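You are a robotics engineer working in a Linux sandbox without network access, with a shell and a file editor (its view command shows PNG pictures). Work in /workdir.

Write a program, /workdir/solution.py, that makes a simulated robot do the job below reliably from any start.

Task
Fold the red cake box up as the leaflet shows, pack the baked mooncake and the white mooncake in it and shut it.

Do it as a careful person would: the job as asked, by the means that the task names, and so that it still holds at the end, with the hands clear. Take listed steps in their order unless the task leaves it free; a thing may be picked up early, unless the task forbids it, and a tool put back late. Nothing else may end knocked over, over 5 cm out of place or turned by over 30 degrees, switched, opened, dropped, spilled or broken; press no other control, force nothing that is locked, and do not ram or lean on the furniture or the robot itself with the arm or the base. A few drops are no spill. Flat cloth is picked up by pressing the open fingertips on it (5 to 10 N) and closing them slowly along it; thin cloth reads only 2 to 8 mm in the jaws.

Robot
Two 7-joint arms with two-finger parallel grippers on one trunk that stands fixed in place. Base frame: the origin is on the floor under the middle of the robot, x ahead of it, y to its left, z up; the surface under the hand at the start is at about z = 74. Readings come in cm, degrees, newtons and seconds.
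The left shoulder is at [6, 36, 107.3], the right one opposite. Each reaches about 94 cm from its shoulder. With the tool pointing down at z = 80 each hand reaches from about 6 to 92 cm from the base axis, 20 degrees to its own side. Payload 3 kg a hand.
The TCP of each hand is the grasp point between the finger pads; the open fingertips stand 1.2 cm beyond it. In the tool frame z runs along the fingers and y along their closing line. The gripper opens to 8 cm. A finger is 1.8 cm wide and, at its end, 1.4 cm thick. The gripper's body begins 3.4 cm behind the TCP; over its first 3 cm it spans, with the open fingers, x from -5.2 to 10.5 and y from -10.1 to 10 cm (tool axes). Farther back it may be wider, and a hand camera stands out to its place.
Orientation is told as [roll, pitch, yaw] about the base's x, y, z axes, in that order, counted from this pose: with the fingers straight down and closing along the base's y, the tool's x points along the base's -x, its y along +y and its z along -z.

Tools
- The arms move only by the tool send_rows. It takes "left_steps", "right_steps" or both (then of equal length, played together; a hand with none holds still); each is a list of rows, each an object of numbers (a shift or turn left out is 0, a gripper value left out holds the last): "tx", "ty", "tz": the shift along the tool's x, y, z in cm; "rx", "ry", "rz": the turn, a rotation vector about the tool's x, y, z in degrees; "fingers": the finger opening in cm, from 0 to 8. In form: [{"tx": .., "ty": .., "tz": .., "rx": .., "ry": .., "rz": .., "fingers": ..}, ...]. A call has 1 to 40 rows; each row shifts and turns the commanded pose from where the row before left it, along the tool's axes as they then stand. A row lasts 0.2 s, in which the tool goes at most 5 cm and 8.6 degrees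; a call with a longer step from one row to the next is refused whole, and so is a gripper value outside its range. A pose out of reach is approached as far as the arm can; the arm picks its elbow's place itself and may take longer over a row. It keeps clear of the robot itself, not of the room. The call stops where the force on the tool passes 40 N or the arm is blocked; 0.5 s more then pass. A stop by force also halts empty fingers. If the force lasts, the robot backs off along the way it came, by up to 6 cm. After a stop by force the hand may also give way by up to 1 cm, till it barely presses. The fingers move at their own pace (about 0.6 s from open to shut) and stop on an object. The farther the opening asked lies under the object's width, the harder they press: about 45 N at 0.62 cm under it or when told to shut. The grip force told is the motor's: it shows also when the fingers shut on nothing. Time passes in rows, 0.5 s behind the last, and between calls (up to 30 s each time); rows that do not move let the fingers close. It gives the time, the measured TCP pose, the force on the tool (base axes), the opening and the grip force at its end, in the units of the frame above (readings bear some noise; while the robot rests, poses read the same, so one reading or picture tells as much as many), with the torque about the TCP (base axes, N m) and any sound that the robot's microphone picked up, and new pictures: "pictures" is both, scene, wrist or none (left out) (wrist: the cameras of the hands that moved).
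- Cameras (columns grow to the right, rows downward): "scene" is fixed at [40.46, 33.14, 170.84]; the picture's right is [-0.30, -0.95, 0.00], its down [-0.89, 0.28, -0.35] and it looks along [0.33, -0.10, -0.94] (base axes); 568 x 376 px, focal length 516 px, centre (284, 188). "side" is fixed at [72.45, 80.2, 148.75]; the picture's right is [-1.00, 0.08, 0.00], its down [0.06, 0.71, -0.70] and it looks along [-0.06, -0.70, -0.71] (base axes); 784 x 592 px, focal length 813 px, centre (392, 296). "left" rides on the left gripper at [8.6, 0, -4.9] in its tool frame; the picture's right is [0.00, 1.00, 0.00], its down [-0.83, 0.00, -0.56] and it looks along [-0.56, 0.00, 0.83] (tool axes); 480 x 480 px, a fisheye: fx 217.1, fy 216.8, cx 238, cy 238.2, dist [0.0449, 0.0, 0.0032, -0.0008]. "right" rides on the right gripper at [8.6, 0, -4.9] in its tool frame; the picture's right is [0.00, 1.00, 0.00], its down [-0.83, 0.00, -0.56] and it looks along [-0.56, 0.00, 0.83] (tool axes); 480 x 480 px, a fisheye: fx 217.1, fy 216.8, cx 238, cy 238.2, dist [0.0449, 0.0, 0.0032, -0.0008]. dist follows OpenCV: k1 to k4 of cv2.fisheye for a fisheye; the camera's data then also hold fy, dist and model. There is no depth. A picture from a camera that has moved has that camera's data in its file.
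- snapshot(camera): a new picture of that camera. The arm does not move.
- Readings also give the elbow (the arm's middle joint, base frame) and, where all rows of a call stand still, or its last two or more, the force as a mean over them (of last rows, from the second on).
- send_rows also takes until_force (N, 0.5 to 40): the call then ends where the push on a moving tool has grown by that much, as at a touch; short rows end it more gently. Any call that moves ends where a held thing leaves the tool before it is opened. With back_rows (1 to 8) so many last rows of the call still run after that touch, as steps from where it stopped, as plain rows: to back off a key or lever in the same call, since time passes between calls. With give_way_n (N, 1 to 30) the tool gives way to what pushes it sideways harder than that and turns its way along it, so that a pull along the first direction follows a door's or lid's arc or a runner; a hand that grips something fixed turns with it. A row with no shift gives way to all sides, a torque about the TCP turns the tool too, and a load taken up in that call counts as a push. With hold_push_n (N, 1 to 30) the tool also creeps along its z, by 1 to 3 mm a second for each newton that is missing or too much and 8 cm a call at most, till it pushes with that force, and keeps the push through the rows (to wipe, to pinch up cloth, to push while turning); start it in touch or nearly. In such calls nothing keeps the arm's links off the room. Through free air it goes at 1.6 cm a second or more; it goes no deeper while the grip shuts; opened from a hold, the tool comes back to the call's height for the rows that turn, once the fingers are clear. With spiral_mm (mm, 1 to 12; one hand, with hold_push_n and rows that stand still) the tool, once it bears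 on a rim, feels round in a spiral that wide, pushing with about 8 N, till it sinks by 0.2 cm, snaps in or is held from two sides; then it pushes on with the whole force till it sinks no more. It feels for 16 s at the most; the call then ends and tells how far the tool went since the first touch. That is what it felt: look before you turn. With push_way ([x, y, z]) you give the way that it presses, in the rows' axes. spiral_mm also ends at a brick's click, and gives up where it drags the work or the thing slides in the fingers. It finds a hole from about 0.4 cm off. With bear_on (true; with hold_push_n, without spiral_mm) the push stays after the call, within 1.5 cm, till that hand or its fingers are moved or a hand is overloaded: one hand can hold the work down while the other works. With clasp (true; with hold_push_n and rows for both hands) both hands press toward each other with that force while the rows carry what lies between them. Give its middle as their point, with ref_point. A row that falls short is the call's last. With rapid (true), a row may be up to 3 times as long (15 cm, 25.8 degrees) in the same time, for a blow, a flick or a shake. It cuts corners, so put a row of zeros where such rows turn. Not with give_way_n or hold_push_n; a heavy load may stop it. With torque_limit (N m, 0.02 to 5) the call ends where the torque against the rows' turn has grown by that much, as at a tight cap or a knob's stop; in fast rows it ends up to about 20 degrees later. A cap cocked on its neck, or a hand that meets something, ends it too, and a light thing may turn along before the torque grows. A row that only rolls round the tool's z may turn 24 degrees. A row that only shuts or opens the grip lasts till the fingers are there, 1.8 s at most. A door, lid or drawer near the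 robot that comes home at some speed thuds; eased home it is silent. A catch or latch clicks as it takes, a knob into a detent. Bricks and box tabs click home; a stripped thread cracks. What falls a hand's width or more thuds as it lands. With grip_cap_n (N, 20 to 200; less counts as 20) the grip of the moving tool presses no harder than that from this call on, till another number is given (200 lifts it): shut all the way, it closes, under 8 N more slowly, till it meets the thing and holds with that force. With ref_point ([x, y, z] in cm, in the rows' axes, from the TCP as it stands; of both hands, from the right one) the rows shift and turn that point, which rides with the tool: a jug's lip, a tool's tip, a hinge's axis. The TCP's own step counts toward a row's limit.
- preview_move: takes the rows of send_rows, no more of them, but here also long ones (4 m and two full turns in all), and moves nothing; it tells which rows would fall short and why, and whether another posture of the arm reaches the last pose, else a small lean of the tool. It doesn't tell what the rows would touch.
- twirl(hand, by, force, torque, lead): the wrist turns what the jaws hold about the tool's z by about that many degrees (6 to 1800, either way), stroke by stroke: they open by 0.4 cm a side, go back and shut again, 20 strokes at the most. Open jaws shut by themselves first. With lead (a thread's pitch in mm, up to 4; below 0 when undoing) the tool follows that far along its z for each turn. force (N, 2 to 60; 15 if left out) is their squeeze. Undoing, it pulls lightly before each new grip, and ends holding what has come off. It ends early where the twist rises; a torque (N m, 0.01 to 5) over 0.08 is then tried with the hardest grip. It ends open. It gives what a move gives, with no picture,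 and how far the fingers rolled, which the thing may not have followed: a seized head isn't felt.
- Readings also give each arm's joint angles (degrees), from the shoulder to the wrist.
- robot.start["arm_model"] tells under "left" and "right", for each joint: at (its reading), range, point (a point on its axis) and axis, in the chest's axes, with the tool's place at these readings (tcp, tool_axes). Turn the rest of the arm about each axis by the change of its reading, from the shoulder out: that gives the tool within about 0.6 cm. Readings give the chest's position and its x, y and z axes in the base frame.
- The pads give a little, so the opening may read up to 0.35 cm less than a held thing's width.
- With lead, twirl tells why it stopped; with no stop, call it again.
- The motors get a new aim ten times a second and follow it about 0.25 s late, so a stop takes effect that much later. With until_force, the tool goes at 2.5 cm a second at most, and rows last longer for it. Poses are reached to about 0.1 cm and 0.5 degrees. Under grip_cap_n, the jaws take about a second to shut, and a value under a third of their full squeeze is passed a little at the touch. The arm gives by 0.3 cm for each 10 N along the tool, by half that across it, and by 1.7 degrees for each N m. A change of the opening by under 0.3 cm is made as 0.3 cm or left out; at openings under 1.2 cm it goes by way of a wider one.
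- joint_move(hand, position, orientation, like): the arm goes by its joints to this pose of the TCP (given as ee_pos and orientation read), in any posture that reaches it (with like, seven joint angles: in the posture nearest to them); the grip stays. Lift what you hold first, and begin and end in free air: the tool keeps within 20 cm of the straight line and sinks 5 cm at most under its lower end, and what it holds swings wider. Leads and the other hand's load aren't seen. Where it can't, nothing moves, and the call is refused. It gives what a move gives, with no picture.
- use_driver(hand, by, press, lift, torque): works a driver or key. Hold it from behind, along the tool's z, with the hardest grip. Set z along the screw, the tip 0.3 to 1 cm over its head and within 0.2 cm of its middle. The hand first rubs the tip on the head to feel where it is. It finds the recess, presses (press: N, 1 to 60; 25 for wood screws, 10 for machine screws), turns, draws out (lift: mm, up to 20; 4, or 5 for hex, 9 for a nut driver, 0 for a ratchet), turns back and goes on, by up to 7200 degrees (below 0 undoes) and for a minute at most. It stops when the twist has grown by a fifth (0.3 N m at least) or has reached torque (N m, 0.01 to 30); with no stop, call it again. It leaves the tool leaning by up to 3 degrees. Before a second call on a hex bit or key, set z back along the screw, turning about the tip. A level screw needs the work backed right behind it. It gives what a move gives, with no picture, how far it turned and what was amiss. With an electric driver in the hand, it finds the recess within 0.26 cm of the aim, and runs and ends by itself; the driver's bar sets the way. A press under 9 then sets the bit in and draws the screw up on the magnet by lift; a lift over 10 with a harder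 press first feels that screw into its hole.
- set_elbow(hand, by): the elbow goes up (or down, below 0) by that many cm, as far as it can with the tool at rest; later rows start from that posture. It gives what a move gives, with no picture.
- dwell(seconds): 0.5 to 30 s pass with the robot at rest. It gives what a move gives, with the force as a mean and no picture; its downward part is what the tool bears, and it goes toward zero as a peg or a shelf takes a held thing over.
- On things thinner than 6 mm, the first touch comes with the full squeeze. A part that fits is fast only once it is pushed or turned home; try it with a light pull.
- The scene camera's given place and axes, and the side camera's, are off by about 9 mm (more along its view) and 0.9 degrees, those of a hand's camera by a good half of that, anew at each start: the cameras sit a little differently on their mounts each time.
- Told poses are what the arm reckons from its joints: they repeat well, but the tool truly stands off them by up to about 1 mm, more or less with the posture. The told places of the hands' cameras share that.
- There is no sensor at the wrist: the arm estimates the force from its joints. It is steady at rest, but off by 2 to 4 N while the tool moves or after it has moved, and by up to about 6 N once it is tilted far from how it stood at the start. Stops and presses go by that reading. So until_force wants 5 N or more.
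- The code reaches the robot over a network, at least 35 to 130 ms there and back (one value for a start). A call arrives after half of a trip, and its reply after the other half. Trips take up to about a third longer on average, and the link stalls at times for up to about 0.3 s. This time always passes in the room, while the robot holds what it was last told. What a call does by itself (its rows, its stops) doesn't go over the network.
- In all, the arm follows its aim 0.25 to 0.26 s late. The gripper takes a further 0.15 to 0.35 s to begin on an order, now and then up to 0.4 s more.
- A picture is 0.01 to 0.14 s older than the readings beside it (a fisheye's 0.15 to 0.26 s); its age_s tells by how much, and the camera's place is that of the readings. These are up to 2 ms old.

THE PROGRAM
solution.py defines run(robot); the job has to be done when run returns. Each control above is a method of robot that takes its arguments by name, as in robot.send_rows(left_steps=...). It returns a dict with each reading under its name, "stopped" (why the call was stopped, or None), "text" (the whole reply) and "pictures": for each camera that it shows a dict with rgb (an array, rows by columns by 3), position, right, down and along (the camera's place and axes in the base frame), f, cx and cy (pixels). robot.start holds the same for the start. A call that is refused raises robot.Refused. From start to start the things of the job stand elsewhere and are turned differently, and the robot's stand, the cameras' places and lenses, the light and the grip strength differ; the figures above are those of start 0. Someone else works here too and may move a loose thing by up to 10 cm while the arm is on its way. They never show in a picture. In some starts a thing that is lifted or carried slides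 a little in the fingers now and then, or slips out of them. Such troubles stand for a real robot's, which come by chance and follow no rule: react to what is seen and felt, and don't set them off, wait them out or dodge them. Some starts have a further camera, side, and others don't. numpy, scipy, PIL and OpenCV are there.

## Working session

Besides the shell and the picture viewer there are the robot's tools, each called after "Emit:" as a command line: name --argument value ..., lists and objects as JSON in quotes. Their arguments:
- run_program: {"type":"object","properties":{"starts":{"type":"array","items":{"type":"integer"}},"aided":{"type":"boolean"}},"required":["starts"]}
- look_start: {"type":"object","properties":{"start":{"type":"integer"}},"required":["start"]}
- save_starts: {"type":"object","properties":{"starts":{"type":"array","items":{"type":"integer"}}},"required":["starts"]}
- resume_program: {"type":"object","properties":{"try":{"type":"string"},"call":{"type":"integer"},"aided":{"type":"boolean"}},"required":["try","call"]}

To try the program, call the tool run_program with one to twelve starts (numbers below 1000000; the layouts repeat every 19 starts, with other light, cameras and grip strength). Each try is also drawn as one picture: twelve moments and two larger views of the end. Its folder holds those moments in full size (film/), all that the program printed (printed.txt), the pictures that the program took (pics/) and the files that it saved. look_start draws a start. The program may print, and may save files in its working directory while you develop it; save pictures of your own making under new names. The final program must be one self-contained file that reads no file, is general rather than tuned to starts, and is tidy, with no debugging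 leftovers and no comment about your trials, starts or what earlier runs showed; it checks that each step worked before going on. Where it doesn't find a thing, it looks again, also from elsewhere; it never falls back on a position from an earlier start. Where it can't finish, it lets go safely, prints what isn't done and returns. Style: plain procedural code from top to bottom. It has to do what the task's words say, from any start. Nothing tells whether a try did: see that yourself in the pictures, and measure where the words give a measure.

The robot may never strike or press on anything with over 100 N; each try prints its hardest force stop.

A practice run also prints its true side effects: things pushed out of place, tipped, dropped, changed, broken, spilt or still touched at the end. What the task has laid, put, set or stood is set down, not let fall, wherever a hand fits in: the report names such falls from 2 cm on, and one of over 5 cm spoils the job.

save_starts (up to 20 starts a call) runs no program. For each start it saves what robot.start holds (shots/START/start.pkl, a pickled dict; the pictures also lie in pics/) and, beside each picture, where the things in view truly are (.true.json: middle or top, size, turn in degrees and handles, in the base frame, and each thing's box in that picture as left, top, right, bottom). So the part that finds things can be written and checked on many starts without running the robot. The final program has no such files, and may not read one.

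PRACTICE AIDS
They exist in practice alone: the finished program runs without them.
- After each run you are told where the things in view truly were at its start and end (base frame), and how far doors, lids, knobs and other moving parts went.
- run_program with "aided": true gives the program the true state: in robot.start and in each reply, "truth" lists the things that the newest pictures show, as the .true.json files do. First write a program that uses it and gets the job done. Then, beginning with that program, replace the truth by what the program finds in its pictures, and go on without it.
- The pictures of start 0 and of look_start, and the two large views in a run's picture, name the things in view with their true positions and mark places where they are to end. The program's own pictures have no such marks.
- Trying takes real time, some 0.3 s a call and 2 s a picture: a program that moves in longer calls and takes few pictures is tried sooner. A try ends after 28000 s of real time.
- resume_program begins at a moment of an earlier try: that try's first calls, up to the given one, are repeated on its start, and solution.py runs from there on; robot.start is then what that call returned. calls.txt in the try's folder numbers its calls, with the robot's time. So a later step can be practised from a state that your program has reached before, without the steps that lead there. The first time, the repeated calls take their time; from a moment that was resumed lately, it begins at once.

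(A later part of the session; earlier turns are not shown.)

```bash
cd /workdir; cat s/a_head.py s/b_see.py
```

```text
"""Folds the red cake box as its leaflet shows, packs the two mooncakes and shuts the lid.

Lengths are in cm and angles in degrees. The box's own frame has its origin in the middle of the floor panel,
u toward the front wall and v across. Flat panels get their first lift where they overhang the table's left edge.
"""
import cv2
import numpy as np
from scipy.optimize import least_squares
from scipy.spatial.transform import Rotation as Rot

Z = np.array([0.0, 0.0, 1.0])
DOWN = np.diag([-1.0, 1.0, -1.0])
HANDS = ('left', 'right')
SIGN = {'left': 1, 'right': -1}
OTHER = {'left': 'right', 'right': 'left'}
SHOULDER = {hand: np.array([6.0, 36.0 * SIGN[hand], 107.3]) for hand in HANDS}
TIP, FINGER_HALF, FINGER_THICK = 1.2, 0.87, 1.4
BODY_CORNER = np.array([-5.1, 0.0, -4.55])
PAD, STIFFNESS = 0.35, 33.0

CARD, FLOOR_U, FLOOR_V, WALL, LID, SKIRT = 0.3, 6.65, 8.65, 4.82, 12.29, 3.95
EAR_U, WING_U, WING_V, FLAP_U = 6.32, -19.0, 8.2, -23.75
CAKES = ('baked', 'white')
CAKE_RADIUS, CAKE_HEIGHT, GRIP_RISE, BOARD = 2.7, 2.6, 0.55, 0.8


def both_sides(half):
    return half + [(a, -b) for a, b in reversed(half)]


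# Each panel: its parent, a point on its crease, the way it points when flat, and its outline on the flat blank.
PANELS = {
    'floor': (None, (0, 0), (1, 0), both_sides([(-6.65, 8.65), (6.65, 8.65)])),
    'front': ('floor', (6.65, 0), (1, 0), both_sides([(6.65, 8.65), (11.46, 8.65)])),
    'top': ('front', (11.46, 0), (1, 0), both_sides([(11.46, 8.3), (12.16, 8.3)])),
    'inner': ('top', (12.16, 0), (1, 0), both_sides([(12.16, 8.3), (16.7, 8.15), (16.7, 6.4), (17.0, 6.4),
                                                     (17.0, 3.2), (16.7, 3.2)])),
    'back': ('floor', (-6.65, 0), (-1, 0), both_sides([(-6.65, 8.5), (-11.46, 8.5)])),
    'lid': ('back', (-11.46, 0), (-1, 0), both_sides([(-11.46, 8.2), (-23.75, 8.2)])),
    'flap': ('lid', (-23.75, 0), (-1, 0), both_sides([(-23.75, 7.7), (-27.73, 6.6)])),
}
for sign in (1, -1):
    for name, parent, crease, way, shape in (
            ('side', 'floor', (0, 8.65), (0, 1), [(-6.32, 8.65), (-6.32, 13.44), (6.32, 13.44), (6.32, 8.65)]),
            ('front ear', ('side', sign), (6.32, 0), (1, 0),
             [(6.32, 8.95), (6.32, 13.25), (10.3, 13.25), (12.28, 12.3), (12.28, 8.95)]),
            ('back ear', ('side', sign), (-6.32, 0), (-1, 0),
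             [(-6.32, 8.95), (-6.32, 13.25), (-10.0, 13.25), (-11.83, 12.4), (-11.83, 8.95)]),
            ('wing', 'lid', (0, 8.2), (0, 1),
             [(-23.15, 8.2), (-21.6, 12.16), (-16.6, 12.16), (-14.6, 11.2), (-13.0, 9.8), (-11.9, 8.2)])):
        mirror = np.array([1, sign])
        PANELS[name, sign] = parent, crease * mirror, way * mirror, shape * mirror

SIDES, WINGS = [[(kind, 1), (kind, -1)] for kind in ('side', 'wing')]

S = {}


class Trouble(Exception):
    pass


def unit(v):
    v = np.asarray(v, float)
    return v / np.linalg.norm(v)


def sin(deg):
    return np.sin(np.radians(deg))


def cos(deg):
    return np.cos(np.radians(deg))


def heading(deg):
    return np.array([cos(deg), sin(deg), 0.0])


def bearing(v):
    return np.degrees(np.arctan2(v[1], v[0]))


def wrap(deg):
    return (deg + 180) % 360 - 180


def rot(axis, deg):
    return Rot.from_rotvec(unit(axis) * np.radians(deg)).as_matrix()


def sweep(first, last, step):
    """Evenly spaced values after the first, up to the last."""
    return np.linspace(first, last, int(np.ceil(abs(last - first) / step)) + 1)[1:]


# ---------------------------------------------------------------- seeing

def eye(view, mount=None):
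    """The camera's place and axes, put right by the shift and turn that were found for its mount."""
    mount = S['mounts'].get(view['camera'], np.zeros(6)) if mount is None else mount
    axes = np.column_stack([view['right'], view['down'], view['along']])
    return view['position'] + axes @ mount[:3], axes @ Rot.from_rotvec(np.radians(mount[3:])).as_matrix()


def colours(view, places, height=0.0):
    """What the picture shows at a grid of places (x, y) at that height over the table. Black where it shows none."""
    origin, axes = eye(view)
    x, y, z = np.moveaxis((np.insert(places, 2, S['table'] + height, axis=-1) - origin) @ axes, -1, 0)
    radius = np.hypot(x, y) + 1e-9
    angle = np.arctan2(radius, z)
    if view.get('model') == 'fisheye':
        scale = angle * np.polyval([*view['dist'][::-1], 1], angle ** 2) / radius
        seen = angle < np.radians(60)
    else:
        scale, seen = 1 / np.maximum(z, 1e-6), z > 0
    column = np.where(seen, view['cx'] + view['f'] * scale * x, -9)
    row = view['cy'] + view.get('fy', view['f']) * scale * y
    picture = cv2.GaussianBlur(np.float32(view['rgb']), (0, 0), 0.7)
    return cv2.remap(picture, np.float32(column), np.float32(row), cv2.INTER_LINEAR)


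def grid(middle, half, step):
    ticks = np.arange(-half, half, step)
    return np.stack(np.meshgrid(middle[0] + ticks, middle[1] + ticks), -1)


def is_red(rgb):
    r, g, b = np.moveaxis(rgb, -1, 0)
    return (r > 25) & (g < 0.6 * r) & (b > 0.68 * g)


def is_wood(rgb):
    r, g, b = np.moveaxis(rgb, -1, 0)
    return (g > 0.65 * r) & (b < 0.78 * g) & (g < r) & (r > 50)


def rim(shape):
    """Points all round an outline, and the way it runs at each."""
    corners = np.insert(np.asarray(shape, float), 2, CARD / 2, axis=1)
    points, runs = [], []
    for a, b in zip(corners, np.roll(corners, -1, 0)):
        n = max(1, round(np.linalg.norm(b - a) / 0.4))
        points += [a + (b - a) * (i + 0.5) / n for i in range(n)]
        runs += [unit(b - a)] * n
    return corners, np.array(points), np.array(runs)


RIMS = {name: rim(panel[3]) for name, panel in PANELS.items()}


def model(state):
    """The box as it stands in this state: each panel's corners, and points on all rims with their runs and faces."""
    frames, corners, points, runs, faces = {}, [], [], [], []
    for name, (parent, crease, way, _) in PANELS.items():
        if parent is None:
            R, t = rot(Z, state['yaw']), np.array([state['x'], state['y'], S['table']])
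        else:
            pivot, turn = np.array([*crease, CARD / 2]), rot(np.cross([*way, 0], Z), state[name])
            R, t = frames[parent]
            R, t = R @ turn, t + R @ (pivot - turn @ pivot)
        frames[name] = R, t
        corners.append(RIMS[name][0] @ R.T + t)
        points.append(RIMS[name][1] @ R.T + t)
        runs.append(RIMS[name][2] @ R.T)
        faces.append(np.tile(R[:, 2], (len(points[-1]), 1)))
    return corners, np.vstack(points), np.vstack(runs), np.vstack(faces)


def shadow(origin, points):
    """Where the lines of sight through these points meet the table's plane."""
    return origin[:2] + (points[:, :2] - origin[:2]) * ((origin[2] - S['table']) / (origin[2] - points[:, 2:]))


def silhouette(origin, corners, places):
    """The box's shadow from that eye, drawn on a grid of places."""
    mask = np.zeros(places.shape[:2], np.uint8)
    step = places[0, 1, 0] - places[0, 0, 0]
    for panel in corners:
        polygon = np.int32((shadow(origin, panel) - places[0, 0]) / step * 16)
        cv2.fillPoly(mask, [polygon], 1, shift=4)
        cv2.polylines(mask, [polygon], True, 1, max(1, round(0.2 / step)), shift=4)
    return mask


def edge_marks(view, state, reach):
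    """Looks across the model's silhouette for the edge of the red card, as far as reach to each side."""
    origin, axes = eye(view)
    corners, points, runs, faces = model(state)
    flat = shadow(origin, points)
    normals = (shadow(origin, points + 0.1 * runs) - flat) @ [[0, 1], [-1, 0]]
    normals /= np.linalg.norm(normals, axis=1, keepdims=True) + 1e-9
    places = grid(flat.mean(0), 40, 0.1)
    mask = silhouette(origin, corners, places)

    def covered(shift):
        cell = np.clip(np.int32(np.round((flat + shift * normals - places[0, 0]) / 0.1)), 0, len(mask) - 1)
        return mask[cell[:, 1], cell[:, 0]] > 0

    outward = (covered(-0.35) & covered(-0.7) & ~covered(0.35) & ~covered(0.7)).astype(float)
    outward -= covered(0.35) & covered(0.7) & ~covered(-0.35) & ~covered(-0.7)
    index = np.flatnonzero(outward)
    flat, normals = flat[index], normals[index] * outward[index, None]
    thickness = np.abs(np.sum((shadow(origin, points[index] + CARD / 2 * faces[index]) - flat) * normals, 1))
    offsets = np.arange(-reach - 0.5, reach + 0.51, 0.1)
    rgb = colours(view, flat[:, None] + (thickness[:, None] + offsets)[..., None] * normals[:, None])
    redness, red = rgb @ [1, -2, 1], is_red(rgb)
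    fall = (redness[:, :-2] - redness[:, 2:])[:, 3:-3]
    score = (fall * (red[:, :-8] & ~red[:, 8:] & (rgb[:, 8:].sum(-1) > 0)))[:, 1:-1]
    best = np.argmax(score, 1) + 1
    a, b, c = (fall[np.arange(len(fall)), best + k] for k in (-1, 0, 1))
    found = offsets[best + 4] + 0.1 * np.clip((c - a) / np.maximum(4 * b - 2 * a - 2 * c, 1e-6), -1, 1)
    good = score.max(1) > 4
    rays = (np.insert(flat + found[:, None] * normals, 2, S['table'], axis=1) - origin) @ axes
    return index[good], normals[good], rays[good], np.sum(rgb.sum(-1).min(1) > 0)


def fit_box(views, state, free=(), cameras=(), reaches=(1.5, 0.8, 0.4, 0.4)):
    """Fits the box's place, the named creases and the named cameras' mounts to the pictures.

    Gives the new state and the share of the silhouette that agrees with it in the worst picture."""
    keys = ['x', 'y', 'yaw', *free]
    expected = np.array([state[k] for k in free])

    def unpack(values):
        mounts = dict(zip(cameras, values[len(keys):].reshape(-1, 6)))
        return {**state, **dict(zip(keys, values))}, mounts

    def misses(values):
        guess, mounts = unpack(values)
        points, result = model(guess)[1], []
        for view, (index, normals, rays, _) in zip(views, marks):
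            origin, axes = eye(view, mounts.get(view['camera']))
            result.append(np.sum((shadow(origin, points[index]) - shadow(origin, origin + rays @ axes.T)) * normals, 1))
        return result

    def errors(values):
        return np.concatenate(misses(values) + [0.004 * (values[3:len(keys)] - expected), 0.1 * values[len(keys):]])

    values = np.concatenate([[state[k] for k in keys]] + [S['mounts'].get(c, np.zeros(6)) for c in cameras])
    for reach in reaches:
        marks = [edge_marks(view, state, reach) for view in views]
        values = least_squares(errors, values, loss='cauchy', f_scale=reach / 4, x_scale='jac', max_nfev=15).x
        state, mounts = unpack(values)
        S['mounts'].update(mounts)
    return state, min(np.sum(np.abs(m) < 0.2) / max(mark[3], 60) for m, mark in zip(misses(values), marks))


def search_box(view, state, middle):
    """The place and turn in which the box, folded as in this state, best covers a red patch of the picture."""
    origin = eye(view)[0]
    places = grid(middle, 55, 0.5)
    red = cv2.morphologyEx(np.uint8(is_red(colours(view, places))), cv2.MORPH_OPEN, np.ones((3, 3)))
    count, labels, stats, _ = cv2.connectedComponentsWithStats(red)
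    best = 0, state
    for label in [k for k in range(1, count) if 120 < stats[k, cv2.CC_STAT_AREA] / 4 < 1600]:
        patch = labels == label
        centre = places[patch].mean(0)
        for yaw in range(-180, 180, 5):
            guess = {**state, 'x': centre[0], 'y': centre[1], 'yaw': yaw}
            for _ in range(3):
                mask = silhouette(origin, model(guess)[0], places) > 0
                overlap = np.sum(mask & patch) / np.sum(mask | patch)
                best = max(best, (overlap, dict(guess)), key=lambda pair: pair[0])
                if mask.any():
                    guess['x'], guess['y'] = [guess['x'], guess['y']] + centre - places[mask].mean(0)
    return best


def rough_fit(views, state, free=()):
    """Shifts, turns and folds the model step by step till its silhouettes cover the red in the pictures."""
    places = grid(model(state)[1].mean(0), 40, 0.4)
    targets = [(eye(view)[0], colours(view, places)) for view in views]
    targets = [(origin, is_red(rgb), rgb.sum(-1) > 0) for origin, rgb in targets]

    def misfit(guess):
        corners = model(guess)[0]
        wrong = sum(np.sum(((silhouette(origin, corners, places) > 0) != red) & seen) for origin, red, seen in targets)
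        return wrong + 0.3 * sum(abs(guess[name] - state[name]) for name in free)

    best = state
    for size in (4, 2, 1, 0.5):
        for key, step in (('x', size), ('y', size), ('yaw', 2 * size)) * 2:
            best = min(({**best, key: best[key] + k * step} for k in (0, -1, 1)), key=misfit)
        for name in free if size < 2 else ():
            best = min(({**best, name: angle} for angle in (best[name], *range(0, 121, 10))), key=misfit)
    return best
```

```bash
cd /workdir; cat s/c_find.py s/d_move.py s/e_look.py s/f_place.py
```

```text
def table_edge(views, first, last):
    """The longest straight edge of the table that faces between these bearings: its outward normal and offset."""
    points, outs = [], []
    for view in views:
        places = grid(view['position'], 60, 0.25)
        rgb = colours(view, places)
        wood = cv2.GaussianBlur(np.float32(is_wood(rgb)), (0, 0), 2.5)
        hidden = cv2.dilate(np.uint8((rgb.sum(-1) == 0) | (is_red(rgb) & (rgb[..., 0] > 90))), np.ones((7, 7)))
        border = (np.abs(wood - 0.5) < 0.1) & (hidden == 0)
        slope = np.stack(np.gradient(wood)[::-1], -1)[border]
        points.append(places[border])
        outs.append(np.degrees(np.arctan2(-slope[:, 1], -slope[:, 0])))
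    points, outs = np.vstack(points), np.concatenate(outs)
    best = np.zeros((0, 2)), first
    for facing in np.arange(first, last, 0.5):
        alike = points[np.abs(wrap(outs - facing)) < 15]
        offsets = alike @ heading(facing)[:2]
        counts, ticks = np.histogram(offsets, np.arange(-150, 150, 0.25))
        peak = ticks[np.argmax(np.convolve(counts, [1, 1, 1, 1], 'same'))]
        best = max(best, (alike[np.abs(offsets - peak) < 0.6], facing), key=lambda pair: len(pair[0]))
    if len(best[0]) < 80:
        return None
    normal = np.append(np.linalg.svd(best[0] - best[0].mean(0), full_matrices=False)[2][1], 0)
    normal *= np.sign(normal @ heading(best[1]))
    return normal, np.median(best[0] @ normal[:2])


def looks_like(cake, rgb):
    r, g, b = np.moveaxis(rgb, -1, 0)
    if cake == 'white':
        return (b > 0.76 * r) & (g > 0.85 * r) & (b < 1.12 * r) & (r > 70)
    return (g > 0.38 * r) & (g < 0.69 * r) & (b < 0.62 * g) & (r > 40)


def spot_cake(view, cake, middle, half, foot=BOARD):
    """How clearly a round patch of that cake's colour and size stands out near the middle, and where."""
    places = grid(middle, half + 5, 0.2)
    rgb = colours(view, places, foot + CAKE_HEIGHT / 2)
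    patch = np.float32(looks_like(cake, rgb))
    radius = np.linalg.norm(grid((0, 0), 4.7, 0.2) + 0.1, axis=-1)
    disc, ring = np.float32(radius < CAKE_RADIUS - 0.2), np.float32((radius > CAKE_RADIUS + 0.7) & (radius < 4.6))
    score = cv2.filter2D(patch, -1, disc / disc.sum() - ring / ring.sum())
    score[(places @ S['out'][:2] > S['edge']) | (np.linalg.norm(places - middle[:2], axis=-1) > half)] = 0
    centre = places[np.unravel_index(np.argmax(score), score.shape)]
    for _ in range(3):
        near = (patch > 0) & (np.linalg.norm(places - centre, axis=-1) < CAKE_RADIUS + 0.8)
        centre = places[near].mean(0) if near.any() else centre
    return score.max(), np.array([*centre, S['table'] + foot + CAKE_HEIGHT / 2])


# ---------------------------------------------------------------- moving

def measured(hand):
    turn = Rot.from_euler('xyz', S['reply'][hand + '_orientation'], degrees=True).as_matrix()
    return np.array(S['reply'][hand + '_ee_pos'], float), turn @ DOWN


def force(hand):
    return np.array(S['reply'][hand + '_wrist_force'], float)


def jaws(hand):
    return S['reply'][hand + '_grip_width'], S['reply'][hand + '_gripper_force']


def shifted(hand, shift):
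    p, R = S['aim'][hand]
    return p + shift, R


def stance(camera, toward=None, lean=0.0):
    """Tool axes of a hand that points down, its camera to one side and its top leaning toward another."""
    x = unit(np.asarray(camera, float) * [1, 1, 0])
    upright = np.column_stack([x, np.cross(-Z, x), -Z])
    return upright if toward is None else rot(np.cross(Z, toward), lean) @ upright


def rows_for(hand, way, step, turn):
    """The rows that lead through these poses, each with the pose that it leaves."""
    p, R = S['aim'][hand]
    rows = []
    for q, Q, *width in way:
        spin = Rot.from_matrix(R.T @ Q).as_rotvec()
        n = max(1, int(np.ceil(max(np.linalg.norm(q - p) / step, np.degrees(np.linalg.norm(spin)) / turn))))
        shift = (q - p) / n
        for _ in range(n):
            values = *R.T @ shift, *np.degrees(spin / n), *width
            p, R = p + shift, R @ Rot.from_rotvec(spin / n).as_matrix()
            rows.append((dict(zip(('tx', 'ty', 'tz', 'rx', 'ry', 'rz', 'fingers'), map(float, values))), p, R))
    return rows


def attempt(ways, step=4.5, turn=8.3, **options):
    """Runs each hand through its poses (position, axes[, opening]). Gives what ended that early, or None."""
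    rows = {hand: rows_for(hand, way, step, turn) for hand, way in ways.items()}
    count = max(map(len, rows.values()))
    for mine in rows.values():
        mine += [({'tx': 0.0}, *mine[-1][1:])] * (count - len(mine))
    for first in range(0, count, 40):
        steps = {hand + '_steps': [row[0] for row in mine[first:first + 40]] for hand, mine in rows.items()}
        S['reply'] = S['robot'].send_rows(**steps, **options)
        fault = S['reply']['stopped'] or ('out of reach' in S['reply']['text'] and 'a hand fell short') or None
        if fault:
            S['aim'].update({hand: measured(hand) for hand in ways})
            return fault
        S['aim'].update({hand: mine[first:first + 40][-1][1:] for hand, mine in rows.items()})
    return None


def move(ways, **options):
    fault = attempt(ways, **options)
    if fault:
        raise Trouble(fault)


def go(hand, way, **options):
    move({hand: way}, **options)


def wrist_turn(hand, p, R):
    """The camera's bearing, how far that is from the middle of the wrist's range, and the tool's lean."""
    lean = Rot.align_vectors([R[:, 2]], [-Z])[0]
    middle = bearing(p - SHOULDER[hand]) + 180 - 45 * SIGN[hand]
    off = wrap(bearing(lean.inv().apply(R[:, 0])) - middle)
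    return middle + off, off, lean.as_rotvec()


def route(hand, q, Q, width, clear):
    """Up to a height over the table and across to over the pose, with the wrist turning the way that it can."""
    p, R = S['aim'][hand]
    a, b = (np.array([*point[:2], max(point[2], S['table'] + clear)]) for point in (p, q))
    (first, _, lean0), (last, _, lean1) = wrist_turn(hand, a, R), wrist_turn(hand, b, Q)
    way = [(a, R)] if a[2] > p[2] + 0.1 else []
    for t in sweep(0, 1, 41 / (abs(last - first) + 1)):
        lean = Rot.from_rotvec(lean0 + (lean1 - lean0) * t).as_matrix()
        way.append((a + (b - a) * t, lean @ stance(heading(first + (last - first) * t)), width))
    return way


def travel(goals, clear=10.0):
    """Brings hands to their poses (position, axes, opening) over the things, feeling for the last of the way down."""
    for tries_left in (2, 1, 0):
        fault = attempt({hand: route(hand, *goal, clear) for hand, goal in goals.items()})
        if not fault:
            break
        if S['reply']['stopped'] or not tries_left:
            raise Trouble(fault)
    for hand in goals:
        S['aim'][hand] = measured(hand)
    lower = {hand: [goal] for hand, goal in goals.items() if S['aim'][hand][0][2] > goal[0][2] + 0.1}
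    if lower:
        move(lower, until_force=12)


def rest_pose(hand):
    """A place high up on the hand's own side, out of the other's way."""
    aside = max(SIGN[hand] * S['box']['y'] + 36, 40)
    return np.array([42, SIGN[hand] * aside, S['table'] + 35]), stance(SIGN[hand] * heading(90)), 8.0


def tip_corners(R, width):
    return np.array([[x * FINGER_HALF, y * (width / 2 + t), TIP]
                     for x in (-1, 1) for y in (-1, 1) for t in (0, FINGER_THICK)]) @ R.T


def tip_at(point, R, width):
    """The pose at which the middle of the fingertips' lowest edge is at the point."""
    corners = tip_corners(R, width)
    return point - corners[corners[:, 2] < corners[:, 2].min() + 0.02].mean(0), R, width


def hold(hand, point, R, width, newtons, clear=10.0):
    """Presses the open fingertips on the card at a point."""
    p = tip_at(point, R, width)[0]
    travel({hand: (p + 0.7 * Z, R, width)}, clear)
    idle = force(hand)[2]
    go(hand, [(p - newtons / STIFFNESS * Z, R)], step=0.4)
    for _ in range(2):
        missing = newtons - (force(hand)[2] - idle)
        if missing > 2.5:
            go(hand, [shifted(hand, -min(missing, 12) / STIFFNESS * Z)])
    if force(hand)[2] - idle < newtons / 2:
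        raise Trouble('the %s hand found no card to hold down' % hand)


def lift(hands, height=7.0):
    move({hand: [shifted(hand, 1.2 * Z)] for hand in hands}, step=0.6)
    move({hand: [shifted(hand, (height - 1.2) * Z)] for hand in hands})


def let_go(hand, width=3.6):
    p, R = measured(hand)
    attempt({hand: [(p, R)] + [(p, R, width)] * 4})
    go(hand, [(p - 4.5 * R[:, 2], R, width)], step=1.5)


def retreat():
    """Opens the jaws where they grip and draws both hands back and up."""
    for hand in HANDS:
        p, R = measured(hand)
        width, grip = jaws(hand)
        attempt({hand: [(S['aim'][hand][0], R, min(width + 2.5, 8) if grip > 1 and width > 0.1 else width)] * 4})
        if p[2] < S['table'] + 20:
            back = -3 * R[:, 2] if p[2] > S['table'] + 1 else 3 * S['out']
            attempt({hand: [(p + back, R), (p + back + 9 * Z, R)]}, step=1.5)


# ---------------------------------------------------------------- keeping track of the box

def axes():
    return heading(S['box']['yaw']), heading(S['box']['yaw'] + 90)


def at(a, b=0.0, z=0.0):
    u, v = axes()
    return np.array([S['box']['x'], S['box']['y'], S['table']]) + a * u + b * v + z * Z


def side_toward(way):
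    return 1 if axes()[1] @ way > 0 else -1


def picture(camera):
    S['reply'] = S['robot'].snapshot(camera=camera)
    view = S['reply']['pictures'][camera]
    return {**view, **{key: np.array(view[key]) for key in ('position', 'right', 'down', 'along')}, 'camera': camera}


def overlook(height=28.0, swing=0.0):
    """Pictures from both hands, held side by side over the box."""
    points = model(S['box'])[1]
    middle = (points.min(0) + points.max(0)) / 2
    middle = np.array([*middle[:2], S['table'] + height]) - max(middle[0] - 54, 0) * S['along']
    travel({hand: (middle + (12 + abs(swing) / 30) * SIGN[hand] * S['out'],
                   stance(rot(Z, swing) @ S['out'] * SIGN[hand]), 8.0) for hand in HANDS}, height)
    return [picture(hand) for hand in HANDS]


def search():
    """Finds the box anew: with the scene camera, or else with the hands' cameras from a few places."""
    travel({hand: rest_pose(hand) for hand in HANDS}, 35)
    overlap, state = search_box(picture('scene'), S['box'], (55, 0))
    for hand, y in (('left', 20), ('right', -20), ('left', 0)):
        if overlap < 0.7:
            travel({hand: (np.array([52, y, S['table'] + 42]), DOWN, 8.0), OTHER[hand]: rest_pose(OTHER[hand])}, 35)
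            overlap, state = max((overlap, state), search_box(picture(hand), S['box'], (55, y)), key=lambda p: p[0])
    if overlap < 0.5:
        raise Trouble('the box is not to be seen')
    S['box'] = state


def look(*creases):
    """Measures where the box stands and how far these creases are folded."""
    for height in (28, 31, 34):
        S['views'] = views = overlook(height)
        state, share = fit_box(views, rough_fit(views, S['box'], creases), creases)
        if share > 0.5:
            S['box'], moved = state, np.hypot(state['x'] - S['box']['x'], state['y'] - S['box']['y'])
            if moved < 4:
                return
        else:
            search()
    raise Trouble('the box does not look as it should')


def survey():
    """Finds the blank, the table's left edge and the cakes, and how the hands' cameras sit on their mounts."""
    search()
    views = overlook(30, -70) + overlook(24, 70) + overlook()
    S['mounts'] = {}
    S['box'], share = fit_box(views, rough_fit(views[-2:], S['box']), cameras=HANDS, reaches=(2, 1.5, 0.8, 0.4, 0.4))
    edge = table_edge(views, 60, 160)
    if share < 0.5 or edge is None:
        raise Trouble('the pictures of the blank and the table do not agree')
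    S['out'], S['edge'] = edge
    S['along'] = np.cross(S['out'], Z)
    travel({hand: rest_pose(hand) for hand in HANDS}, 35)
    scene = picture('scene')
    fit_box([scene, *views], S['box'], cameras=('scene',), reaches=(3, 2, 1.5, 0.8, 0.4))
    for cake in CAKES:
        S['cakes'][cake] = max((spot_cake(view, cake, at(0) + 25 * S['along'], 35) for view in (scene, *views)),
                               key=lambda pair: pair[0])[1]


# ---------------------------------------------------------------- bringing the box to its places

def middle_of(state):
    return np.array([state['x'], state['y'], S['table']])


def placed(middle, yaw):
    return {**S['box'], 'x': middle[0], 'y': middle[1], 'yaw': yaw}


def room(state):
    """How far the box would be from the nearest cake that is still to be packed."""
    points = model(state)[1][:, :2]
    return min((np.linalg.norm(points - cake[:2], axis=1).min() for cake in S['cakes'].values()), default=99)


def reach(hand, p):
    return np.linalg.norm((p - SHOULDER[hand])[:2])


def station(front, inside, spot=0.0, ahead=0.0, inward=20.0):
    """The box with its front that way and its middle that far inside the edge, the part at u = spot handy for both
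    arms. The right hand has to get as far as ahead of that part and inward of the edge."""
    for s in np.arange(80, -20, -0.5):
        work = S['edge'] * S['out'] + s * S['along']
        if (work - 8 * S['out'])[0] < 53 and reach('right', work + ahead * S['along'] - inward * S['out']) < 73:
            goal = placed(work - inside * S['out'] - spot * front, bearing(front))
            if room(goal) > 7.5:
                return goal
    raise Trouble('there is no room to work at the edge of the table')


def passage(goal):
    """The box's states on its way to the goal. It turns near the table's edge and clear of the cakes."""
    a, b = middle_of(S['box']), middle_of(goal)
    turn = wrap(goal['yaw'] - S['box']['yaw'])
    count = int(abs(turn) / 3 + np.linalg.norm(b - a) / 1.5) + 2
    pivot = (a + b) / 2
    if abs(turn) > 50:
        pivot += 2 * S['out'] + abs((b - a) @ S['along']) / 2 * S['along']
    margin = min(7.5, room(S['box']) - 0.2)
    for back in range(0, 20, 2):
        bends = np.array([a, pivot - back * S['along'], b])
        way = [placed([np.interp(t, [0, 0.5, 1], bends[:, k]) for k in (0, 1)],
                      S['box']['yaw'] + turn * np.interp(t, [0.2, 0.8], [0, 1])) for t in sweep(0, 1, 1 / count)]
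        if min(map(room, way)) > margin:
            break
    return way


def carry_along(hand, way, **options):
    """Moves a hand that has hold of the box so that the box goes through these states."""
    p, R = S['aim'][hand]
    turns = [rot(Z, state['yaw'] - S['box']['yaw']) for state in way]
    poses = [(middle_of(state) + turn @ (p - at(0)), turn @ R) for state, turn in zip(way, turns)]
    S['box'] = way[-1]
    go(hand, poses, **options)


def drag(goal):
    """Draws the flat blank over the table under the right hand's fingertips."""
    way = passage(goal)
    right = side_toward(-S['out']) * axes()[1]
    travel({'left': rest_pose('left')}, 28)
    hold('right', at(-1, 0, CARD), stance(right, right, 28), 8, 14)
    seen = rough_fit([picture('scene')], S['box'])
    if np.linalg.norm(middle_of(seen) - at(0)) > 2:
        S['box'] = seen
    else:
        carry_along('right', way, step=0.8, turn=2)
    lift(['right'])


def grip_side(hand, side, camera, a=0.0, lean=0.0, press=0.0):
    """Takes a side wall from above and bears down on it."""
    outward, angle = side * axes()[1], S['box']['side', side]
    R = rot(np.cross(Z, outward), 90 - angle) @ stance(camera, camera, lean)
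    upward = outward * cos(angle) + Z * sin(angle)
    p = at(a, side * FLOOR_V, CARD / 2) + 2 * upward - TIP * R[:, 2]
    travel({hand: (p + 4 * upward, R, 3.6)})
    go(hand, [(p, R)], until_force=10)
    go(hand, [(p, R, 0.0)] * 7, grip_cap_n=40)
    if not 0.1 < jaws(hand)[0] < 0.8:
        raise Trouble('the %s hand missed the side wall' % hand)
    if press:
        go(hand, [(p - press / STIFFNESS * upward, R)], step=0.3)


def slide(goal):
    """Slides the box by a side wall, in the grip that is easiest for an arm all the way."""
    way = passage(goal)

    def strain(grip):
        hand, side, end = grip
        places = [(middle_of(s) + side * FLOOR_V * heading(s['yaw'] + 90), end * heading(s['yaw'])) for s in way]
        return max(max(abs(reach(hand, p) - 58) / 20, abs(wrist_turn(hand, p, stance(x))[1]) / 150) for p, x in places)

    hand, side, end = min(((h, s, e) for h in HANDS for s in (1, -1) for e in (1, -1)), key=strain)
    travel({OTHER[hand]: rest_pose(OTHER[hand])}, 28)
    grip_side(hand, side, end * axes()[0])
    carry_along(hand, way)
    let_go(hand)


def bring(front, inside, spot=0.0, slack=0.9, **limits):
    """Drags or slides the box till it stands at that station."""
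    for _ in range(6):
        goal = station(front, inside, spot, **limits)
        off = middle_of(goal) + spot * front - at(spot)
        if abs(off @ S['out']) < slack and abs(off @ S['along']) < 2.5 and axes()[0] @ front > cos(4):
            return
        if min(S['box'][name] for name in SIDES) > 55:
            slide(goal)
        else:
            drag(goal)
        look()
    raise Trouble('the box does not get to its place')


def lengthwise():
    """The way along the table's edge that is nearer to the way the box's front faces."""
    return S['along'] * (1 if axes()[0] @ S['along'] > 0 else -1)
```

```bash
cd /workdir; cat s/g_fold.py s/h_pack.py
```

```text
# ---------------------------------------------------------------- folding

def edge_at(point, outward, lean):
    """The pose, leaning outward, at which the inner edge of the fingertips is at the point."""
    R = stance(outward, outward, lean)
    return point - TIP * R[:, 2] + FINGER_HALF * R[:, 0], R


def pusher(hinge, outward, length, angle, lean, grab):
    """The pose at which both fingers bear on the outside of a panel that stands at that angle."""
    radial, normal = outward * cos(angle) + Z * sin(angle), outward * sin(angle) - Z * cos(angle)
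    edge = hinge + length * radial + grab * (stance(outward, outward, lean)[:, 2] if angle < 90 - lean else -radial)
    gap = CARD / 2 + (2 * FINGER_HALF * max(0, -sin(angle + lean)) if angle > 90 else 0)
    return edge_at(edge + gap * normal, outward, lean)


def come_in(hand, pose, offset, width):
    """Comes down beside a pose and then moves in to it."""
    travel({hand: (pose[0] + offset, pose[1], width)})
    go(hand, [pose], step=0.8)


def stand_by(hand):
    """Moves a hand out of the way of the other, which is about to hold the box."""
    p, R = S['aim'][hand]
    go(hand, [(p + 10 * SIGN[hand] * S['out'], R)])


def crease_right(kind, spot, hook, hinge, length, width):
    """Holds the right panel of a pair flat and tips the rest of the box up, which starts that panel's crease."""
    left = side_toward(S['out'])
    outward = left * axes()[1]
    stand_by('left')
    hold('right', at(spot, -left * (hinge + 2.1), CARD), stance(-outward, -outward, 15), width, 20)
    pivot = at(hook, -left * hinge, CARD / 2)

    def arc(angle):
        return pusher(pivot, outward, 2 * hinge + length, angle, 35, 1.8)

    come_in('left', arc(-2), 2.5 * outward, 2.5)
    go('left', [arc(angle) for angle in (*sweep(-2, 64, 3), 64, *sweep(64, 28, 3))])
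    go('right', [shifted('right', 1.0 * Z), shifted('right', 4 * Z - 1.5 * outward)], step=0.5)
    go('left', [arc(angle) for angle in sweep(28, -2, 3)] + [(arc(-2)[0] + 3 * outward, arc(-2)[1])])
    S['box'][kind, -left] = 28
    look((kind, left), (kind, -left))
    if S['box'][kind, -left] < 17:
        raise Trouble('the right %s has not begun to fold' % kind)


def overfold(hand, kind, spot, hinge, length, width, last):
    """Folds the panel on this hand's side far past upright, so that it springs back to about upright."""
    side = side_toward(SIGN[hand] * S['out'])
    outward, now = side * axes()[1], S['box'][kind, side]
    raised = hand == 'right' or now > 20

    def arc(angle):
        lean = np.interp(angle, [20, 80], [18 if raised else 35, 20])
        grab = np.interp(angle, [20, 50, 120], [0.85 if raised else 1.6, 0.34 * length, 0.31 * length])
        return pusher(at(spot, side * hinge, CARD / 2), outward, length, angle, lean, grab)

    first = max(now - 12, 20) if raised else -2
    come_in(hand, arc(first), 2 * outward, width)
    go(hand, [arc(angle) for angle in sweep(first, 135, 6)])
    attempt({hand: [arc(angle) for angle in (*sweep(135, last, 4), last)]}, until_force=26)
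    go(hand, [arc(angle) for angle in sweep(last - 10, 68, 8)])
    S['box'][kind, side] = 90


def fold_pair(kind, spot, hook, hinge, length, width, last, enough):
    """Folds up both sides or both wings. The left one overhangs the table's edge."""
    left = side_toward(S['out'])
    if S['box'][kind, -left] < 17:
        crease_right(kind, spot, hook, hinge, length, width)
    todo = [hand for hand in HANDS if S['box'][kind, left * SIGN[hand]] < enough]
    if todo:
        stand_by(todo[0])
    for hand in todo:
        holder = OTHER[hand]
        away = left * SIGN[holder] * axes()[1]
        hold(holder, at(spot * 0.95, 0, CARD) + 5 * away, stance(away, away, 8), width + 1.5, 16, 8)
        overfold(hand, kind, spot, hinge, length, width, last)
        lift(HANDS)
        if hand != todo[-1]:
            go(holder, [shifted(holder, 8 * away)])
    look((kind, 1), (kind, -1))
    if min(S['box'][kind, side] for side in (1, -1)) < enough:
        raise Trouble('a %s does not stand up' % kind)


def fold_sides():
    bring(lengthwise(), FLOOR_V + 0.5)
    fold_pair('side', 0.0, -3.5, FLOOR_V, WALL, 6.0, 165, 68)


def ear_peg(end, side, angle, R):
    """Where the shut fingers stand to hold an ear at that angle."""
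    u, v = axes()
    radial, normal = end * u * cos(angle) - side * v * sin(angle), end * u * sin(angle) + side * v * cos(angle)
    height = np.interp(angle, [20, 100], [1.7, 3.0])
    radius = np.interp(angle, [10, 60, 90, 150], [5.5, 4.2, 3.8, 3.3])
    thick = np.interp(angle, [20, 90], [1.4, 1.9])
    gap = CARD / 2 + FINGER_HALF * abs(normal @ unit(R[:, 0] * [1, 1, 0])) + thick * abs(normal @ R[:, 1])
    hinge = at(end * EAR_U, side * (FLOOR_V + height / np.tan(np.radians(S['box']['side', side]))), height)
    return hinge + radius * radial + gap * normal - TIP * R[:, 2], R


def sweep_ear(hand, end, side, R, first, last):
    travel({hand: (*ear_peg(end, side, first, R), 0.0)}, 8.5)
    go(hand, [ear_peg(end, side, angle, R) for angle in (*sweep(first, last, 10), last, last, *sweep(last, 70, 12))])
    go(hand, [shifted(hand, 4 * Z)])
    S['box']['front ear' if end > 0 else 'back ear', side] = 85


def fold_ears():
    bring(lengthwise(), FLOOR_V + 1.5, slack=2.5, ahead=11, inward=19)
    u, v = axes()
    stand_by('left')
    for hand in HANDS:
        side, holder = side_toward(SIGN[hand] * S['out']), OTHER[hand]
        ends = [end for end in (1, -1) if S['box']['front ear' if end > 0 else 'back ear', side] < 50]
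        if ends:
            camera = min((u, -u), key=lambda x: abs(wrist_turn(holder, at(0, -side * FLOOR_V), stance(x))[1]))
            grip_side(holder, -side, camera, press=15)
            for end in ends:
                sweep_ear(hand, end, side, stance(side * v, side * v, 15), -28, 162)
            let_go(holder)
    ears = [(kind, side) for kind in ('front ear', 'back ear') for side in (1, -1)]
    look(*SIDES, *ears)
    if min(S['box'][name] for name in ears) < 50:
        raise Trouble('an ear is not folded in')


def roll_front():
    """Lifts the overhanging front wall, rolls its inner half over the ears and presses the tabs home."""
    bring(S['out'], FLOOR_U + 0.3, slack=0.6, ahead=-FLOOR_V, inward=11)
    u, v = axes()
    far = side_toward(S['along'])
    held = far if reach('right', at(-3.8, far * FLOOR_V)) < 72 else -far

    def roller(a, z, tilt, width):
        R = stance(-held * v, u, tilt)
        return at(a, -3 * held, z) + width / 2 * (u * cos(tilt) - Z * sin(tilt)) - TIP * R[:, 2], R, width

    stand_by('left')
    grip_side('right', held, -u, -3.8, 20, 12)
    come_in('left', roller(17, -2.7, 40, 3), 2.5 * u, 3)
    go('left', [roller(a, z, 40, 3) for a, z in ((16.5, 0), (15.2, 2.6), (13.3, 4.7), (10.1, 6.3), (7.3, 6.3), (4.5, 6))],
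       step=0.7)
    go('left', [roller(3.6, 5.2, 38, 4.05), roller(3.4, 4.5, 32, 4.0)], step=0.2, turn=2)
    let_go('right')
    go('right', [shifted('right', 6 * Z - 8 * u)])
    for pose in ((3.5, 3.7, 24, 3.6), (3.2, 3, 15, 3.7), (3.4, 2, 7, 3.45), (3.9, 1.3, 0, 2.9), (4.3, 1.1, 0, 2.5),
                 (4.7, 1.1, 0, 2.1), (5.1, 1.1, 0, 1.7), (5.5, 1.1, 0, 1.3)):
        attempt({'left': [roller(*pose)] * 3}, step=0.3, turn=3, grip_cap_n=200)
    p, R, _ = roller(5.7, 1.1, 0, 1.1)
    attempt({'left': [(p, R, 0.0)] * 6})
    pinched = jaws('left')[0]
    let_go('left')
    if not 0.6 < pinched < 1.3:
        raise Trouble('the inner wall has not come down')
    go('left', [(at(5.6, 0, 8), R, 0.0)] * 4)
    go('left', [(at(5.6, 0, 5.8), R)], step=0.3)
    lift(['left'])
    S['box'].update(front=90, top=81, inner=98)
    S['box'].update({(kind, side): 90 for kind in ('side', 'front ear') for side in (1, -1)})
    look('front', 'top', 'inner')
    if S['box']['front'] < 80 or S['box']['top'] + S['box']['inner'] < 140:
        raise Trouble('the front wall does not hold')


def fold_wings():
    bring(-S['along'], WING_V + 0.5, WING_U)
    fold_pair('wing', WING_U, WING_U, WING_V, SKIRT, 2.5, 175, 84)


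def fold_flap():
    """Folds the flap up to a right angle only: it has to keep enough spring to hold the lid shut."""
    bring(-S['out'], 0.5 - FLAP_U, inward=20)
    u = axes()[0]

    def arc(angle):
        lean, grab = np.interp(angle, [15, 45, 90], [35, 12, 15]), np.interp(angle, [0, 20, 75, 100], [1.7, 0.8, 1.5, 1.3])
        return pusher(at(FLAP_U, 0, CARD / 2), -u, SKIRT, angle, lean, grab)

    stand_by('left')
    hold('right', at(-13.8, 0, CARD), stance(u, u, 20), 7, 25)
    come_in('left', arc(-2), -2 * u, 5)
    go('left', [arc(angle) for angle in (*sweep(-2, 95, 7), 95, *sweep(95, 35, 8))] + [(arc(35)[0] - 2 * u, arc(35)[1])])
    lift(HANDS)
    S['box']['flap'] = 47
    look('flap')
    if S['box']['flap'] < 33:
        raise Trouble('the flap is not folded up')


def lid_point(back, lid, distance):
    """The point on the lid's mid-plane that far from its hinge, at these angles of back wall and lid."""
    return at(-FLOOR_U - WALL * cos(back) - distance * cos(back + lid), 0,
              CARD / 2 + WALL * sin(back) + distance * sin(back + lid))


def hang_lid():
    """Brings the box to where the back wall and the lid overhang the table's edge."""
    bring(-S['out'], FLOOR_U + 1.0, slack=0.6, inward=24)


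def raise_back():
    """Folds the back ears till they clear the back wall, and swings that wall up by the lid's flap."""
    hang_lid()
    u = axes()[0]

    def arc(back):
        lid = np.clip(back, 0, 12)
        return pusher(lid_point(back, lid, LID), -u, 2.0, back + lid + 50, 48, 0)

    stand_by('left')
    hold('right', at(6.3, 0, WALL + CARD), stance(u, u, 45), 8, 20)
    for side in (1, -1):
        sweep_ear('left', -1, side, stance(-u, -u, 5), 62, 180)
    come_in('left', arc(-2), -3.5 * u, 6)
    go('left', [arc(back) for back in (*sweep(-2, 90, 3.7), 90, *sweep(90, 22, 5))], step=2)
    go('left', [shifted('left', -8 * u)])
    lift(['right'])
    S['box'].update(back=37, lid=2)
    look('back', 'lid')
    if S['box']['back'] + S['box']['lid'] < 28:
        raise Trouble('the back wall has not come up')


# ---------------------------------------------------------------- packing

def reaching(hand, p):
    """The hand's most upright stance, its camera on the far side, in which the arm gets to that point."""
    outward = unit((p - SHOULDER[hand]) * [1, 1, 0])
    for lean in range(0, 43, 2):
        R = stance(outward, -outward, lean)
        if np.linalg.norm(p - 21 * R[:, 2] - 8.8 * R[:, 0] - SHOULDER[hand]) < 71.2:
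            break
    return R, lean


def view_of(hand, p):
    """A picture from high over a point."""
    outward = unit((p - SHOULDER[hand]) * [1, 1, 0])
    place = np.array([*p[:2], S['table'] + 22]) - 14 * outward
    travel({hand: (place, stance(outward, -outward, 20), 7.5)}, 22)
    return picture(hand)


def find_cake(cake):
    """Where the cake is now, seen from above by the nearer hand, which stays there; and that hand."""
    guess = S['cakes'][cake]
    for wide in (False, True, True):
        if wide:
            travel({hand: rest_pose(hand) for hand in HANDS}, 35)
            guess = spot_cake(picture('scene'), cake, guess, 45)[1]
        hand = min(HANDS, key=lambda h: reach(h, guess))
        travel({OTHER[hand]: rest_pose(OTHER[hand])}, 28)
        view = view_of(hand, guess)
        score, place = spot_cake(view, cake, guess, 14)
        if score > 0.5:
            S['cakes'][cake] = spot_cake(view, cake, place, 2, footing(view, place))[1]
            return hand
    raise Trouble('the %s mooncake is not to be seen' % cake)


def footing(view, place):
    """How high over the table a cake stands there: on its board, on the bare table or on the box's floor."""
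    ring = np.array([[place[:2] + 3.9 * heading(angle)[:2] for angle in range(0, 360, 10)]])
    if inside_box(place):
        return CARD
    return 0.0 if is_wood(colours(view, ring)).mean() > 0.7 else BOARD


def inside_box(place):
    u, v = axes()
    return abs((place - at(0)) @ u) < 4 and abs((place - at(0)) @ v) < 6.3


def pinch(hand):
    """Shuts the jaws on a cake just firmly enough to carry it."""
    pose, width = S['aim'][hand], 5.22
    for _ in range(4):
        attempt({hand: [(*pose, width + 0.55)] * 6})
        attempt({hand: [(*pose, width)] * 6})
        if jaws(hand)[1] > 2.6:
            return
        width -= np.clip((3.8 - jaws(hand)[1]) / 27, 0.05, 0.13)
    raise Trouble('the jaws did not meet the cake')


def pick(hand, cake):
    """Takes the cake a little above its middle, and gives the hand's lean."""
    for _ in range(3):
        place = S['cakes'][cake]
        R, lean = reaching(hand, place + GRIP_RISE * Z)
        p = place + GRIP_RISE * Z - PAD * R[:, 2]
        travel({hand: (p - 6 * R[:, 2], R, 7.6)}, 7)
        score, seen = spot_cake(picture(hand), cake, place, 11, place[2] - S['table'] - CAKE_HEIGHT / 2)
        if score < 0.45:
            break
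        S['cakes'][cake] = seen
        if np.linalg.norm(seen - place) < 1.2:
            go(hand, [(p + seen - place - 4 * R[:, 2], R), (p + seen - place, R)], until_force=8)
            pinch(hand)
            return lean
    raise Trouble('the %s mooncake is not where it was' % cake)


def set_down(hand, slot, tilt):
    """Sets the held cake on its far edge, rolls it flat and lets go."""
    far = side_toward(S['along']) * axes()[1]
    R = stance(far, -far, min(tilt, 6))
    height = CAKE_HEIGHT / 2 + GRIP_RISE

    def rolled(angle):
        pads = slot + (CAKE_RADIUS * (1 - cos(angle)) + height * sin(angle)) * far
        return pads + (CAKE_RADIUS * sin(angle) + height * cos(angle)) * Z - PAD * R[:, 2], R

    first = max(tilt - 6, 0)
    p = rolled(first)[0]
    go(hand, [shifted(hand, 1.5 * Z)], step=0.6)
    go(hand, route(hand, p, R, 0, 10)[:1], step=2)
    go(hand, [pose[:2] for pose in route(hand, p, R, 0, 10)], step=2.5, turn=5)
    go(hand, [(p + 0.5 * Z, R)], step=1)
    attempt({hand: [rolled(angle) for angle in (first, *sweep(first, 0, 4))]}, step=0.25)
    attempt({hand: [(*S['aim'][hand], 6.2)] * 5})
    go(hand, [(S['aim'][hand][0] + 8 * Z, R, 6.2)], step=1.5)


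def pack(cake):
    hand = find_cake(cake)
    if not inside_box(S['cakes'][cake]):
        far = side_toward(S['along'])
        taken = [(place - at(0)) @ axes()[1] for place in S['packed'].values()]
        slot = at(-0.17, 3.6 * (-np.sign(taken[0]) if taken else -far), CARD)
        set_down(hand, slot, pick(hand, cake))
        S['cakes'][cake] = slot
        look()
        score, place = max((spot_cake(view, cake, at(0), 12, CARD) for view in S['views']), key=lambda pair: pair[0])
        if score < 0.4 or not inside_box(place):
            raise Trouble('the %s mooncake is not in the box' % cake)
        S['cakes'][cake] = place
    S['packed'][cake] = S['cakes'].pop(cake)


# ---------------------------------------------------------------- shutting

def backer(back, lid, lean, distance):
    """The pose at which the corner of the hand's body bears on the lid's outside, that far from its hinge."""
    u = axes()[0]
    R = stance(-u, -u, lean)
    corner = lid_point(back, lid, distance) - CARD / 2 * (u * sin(back + lid) + Z * cos(back + lid))
    return corner - R @ BODY_CORNER, R


def backed(lid, lean=0.0):
    """As backer, with the fingers against the upright back wall as well."""
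    overhang = -BODY_CORNER[0] - FINGER_HALF
    return backer(90, lid, lean, (overhang - 0.2 * cos(lean) + CARD / 2 * cos(lid + lean)) / sin(lid + lean))


def tucker(lid, flap, lean):
    """The pose at which the fingertips hold the flap at that angle to the lid."""
    u, slope = axes()[0], 90 - lid - flap
    gap = CARD / 2 + 2 * FINGER_HALF * max(0, sin(slope + 90 - lean))
    edge = lid_point(90, lid, LID) + 2.4 * (u * cos(slope) + Z * sin(slope)) + gap * (Z * cos(slope) - u * sin(slope))
    return edge_at(edge, u, lean)


def shut():
    """The left hand swings the back wall and the lid over while the right holds the front and tucks the flap in."""
    hang_lid()
    u = axes()[0]
    stand_by('left')
    hold('right', at(7.32, 0, 4.67), stance(u, u, 30), 8, 15)
    first = min(S['box']['back'] + S['box']['lid'] / 2, 55) - 11
    come_in('left', backer(first, 0, 52, 6), -5 * u, 6)
    go('left', [backer(back, 3, np.interp(back, [40, 90], [52, 20]), 6) for back in sweep(first, 90, 5)], step=1.2)
    go('left', [backer(90, 18, 12, 6), backer(90, 28, 8, 5.8)], step=0.5)
    go('right', [edge_at(at(a, 0, z), u, lean) for a, z, lean in ((6.6, 5.1, 35), (6.9, 4.9, 42), (6.85, 4, 45))],
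       step=0.4, turn=4)
    go('left', [backed(42), backed(52), backed(63, -3)], step=0.3)
    go('right', [edge_at(at(10, 0, 4.3), u, 45), edge_at(at(10, 0, 11.3), u, 48), tucker(63, 32, 48)], step=1.5)
    go('right', [tucker(63, flap, np.interp(flap, [60, 107], [48, 22])) for flap in (*sweep(32, 108, 4), 108, 108)],
       step=0.4, turn=4)
    for lid, flap in ((67, 108), (71, 106), (75, 103)):
        move({'left': [backed(lid, -6)], 'right': [tucker(lid, flap, 22)]}, step=0.3)
    go('right', [shifted('right', 2.5 * u + 0.5 * Z), shifted('right', 2.5 * u + 3.5 * Z), edge_at(at(3.8, 0, 9), u, 25)],
       step=1)
    attempt({'right': [edge_at(at(3.8, 0, 5.6), u, 25)]}, step=0.3, until_force=14)
    go('right', [shifted('right', 0.8 * Z), shifted('right', 7 * Z + 3 * u)], step=0.8)
    go('left', [shifted('left', 3 * Z - 0.5 * u), shifted('left', 10 * Z - 8 * u)], step=1)
    S['box'].update(back=88, lid=92, flap=87)
    look('back', 'lid')
    if S['box']['back'] + S['box']['lid'] < 170:
        raise Trouble('the lid does not stay shut')


# ---------------------------------------------------------------- the job

STEPS = (('finding the blank', survey), ('folding the sides up', fold_sides), ('folding the ears in', fold_ears),
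         ('rolling the front wall over', roll_front), ("folding the lid's wings up", fold_wings),
         ("folding the lid's flap up", fold_flap), ('raising the back wall', raise_back),
         ('packing the baked mooncake', lambda: pack('baked')), ('packing the white mooncake', lambda: pack('white')),
         ('shutting the lid', shut))


def carry_out(step):
    """Does a step, trying again from a new look after any trouble. Gives the last trouble if it never worked."""
    fault = None
    for _ in range(3):
        try:
            if fault and step is not survey:
                look()
            step()
            return None
        except (Trouble, S['robot'].Refused) as trouble:
            fault = str(trouble)
            retreat()
    return fault


def run(robot):
    S.update(robot=robot, reply=robot.start, table=74.0, mounts={}, cakes={}, packed={})
    S['aim'] = {hand: measured(hand) for hand in HANDS}
    S['box'] = {'x': 55.0, 'y': 0.0, 'yaw': 0.0, **{name: 0.0 for name in PANELS}}
    for number, (_, step) in enumerate(STEPS):
        fault = carry_out(step)
        if fault:
            print('Not done: %s (%s).' % (', '.join(name for name, _ in STEPS[number:]), fault))
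            break
    else:
        print('The box is folded, packed and shut.')
    attempt({hand: route(hand, *rest_pose(hand), 35) for hand in HANDS})
```

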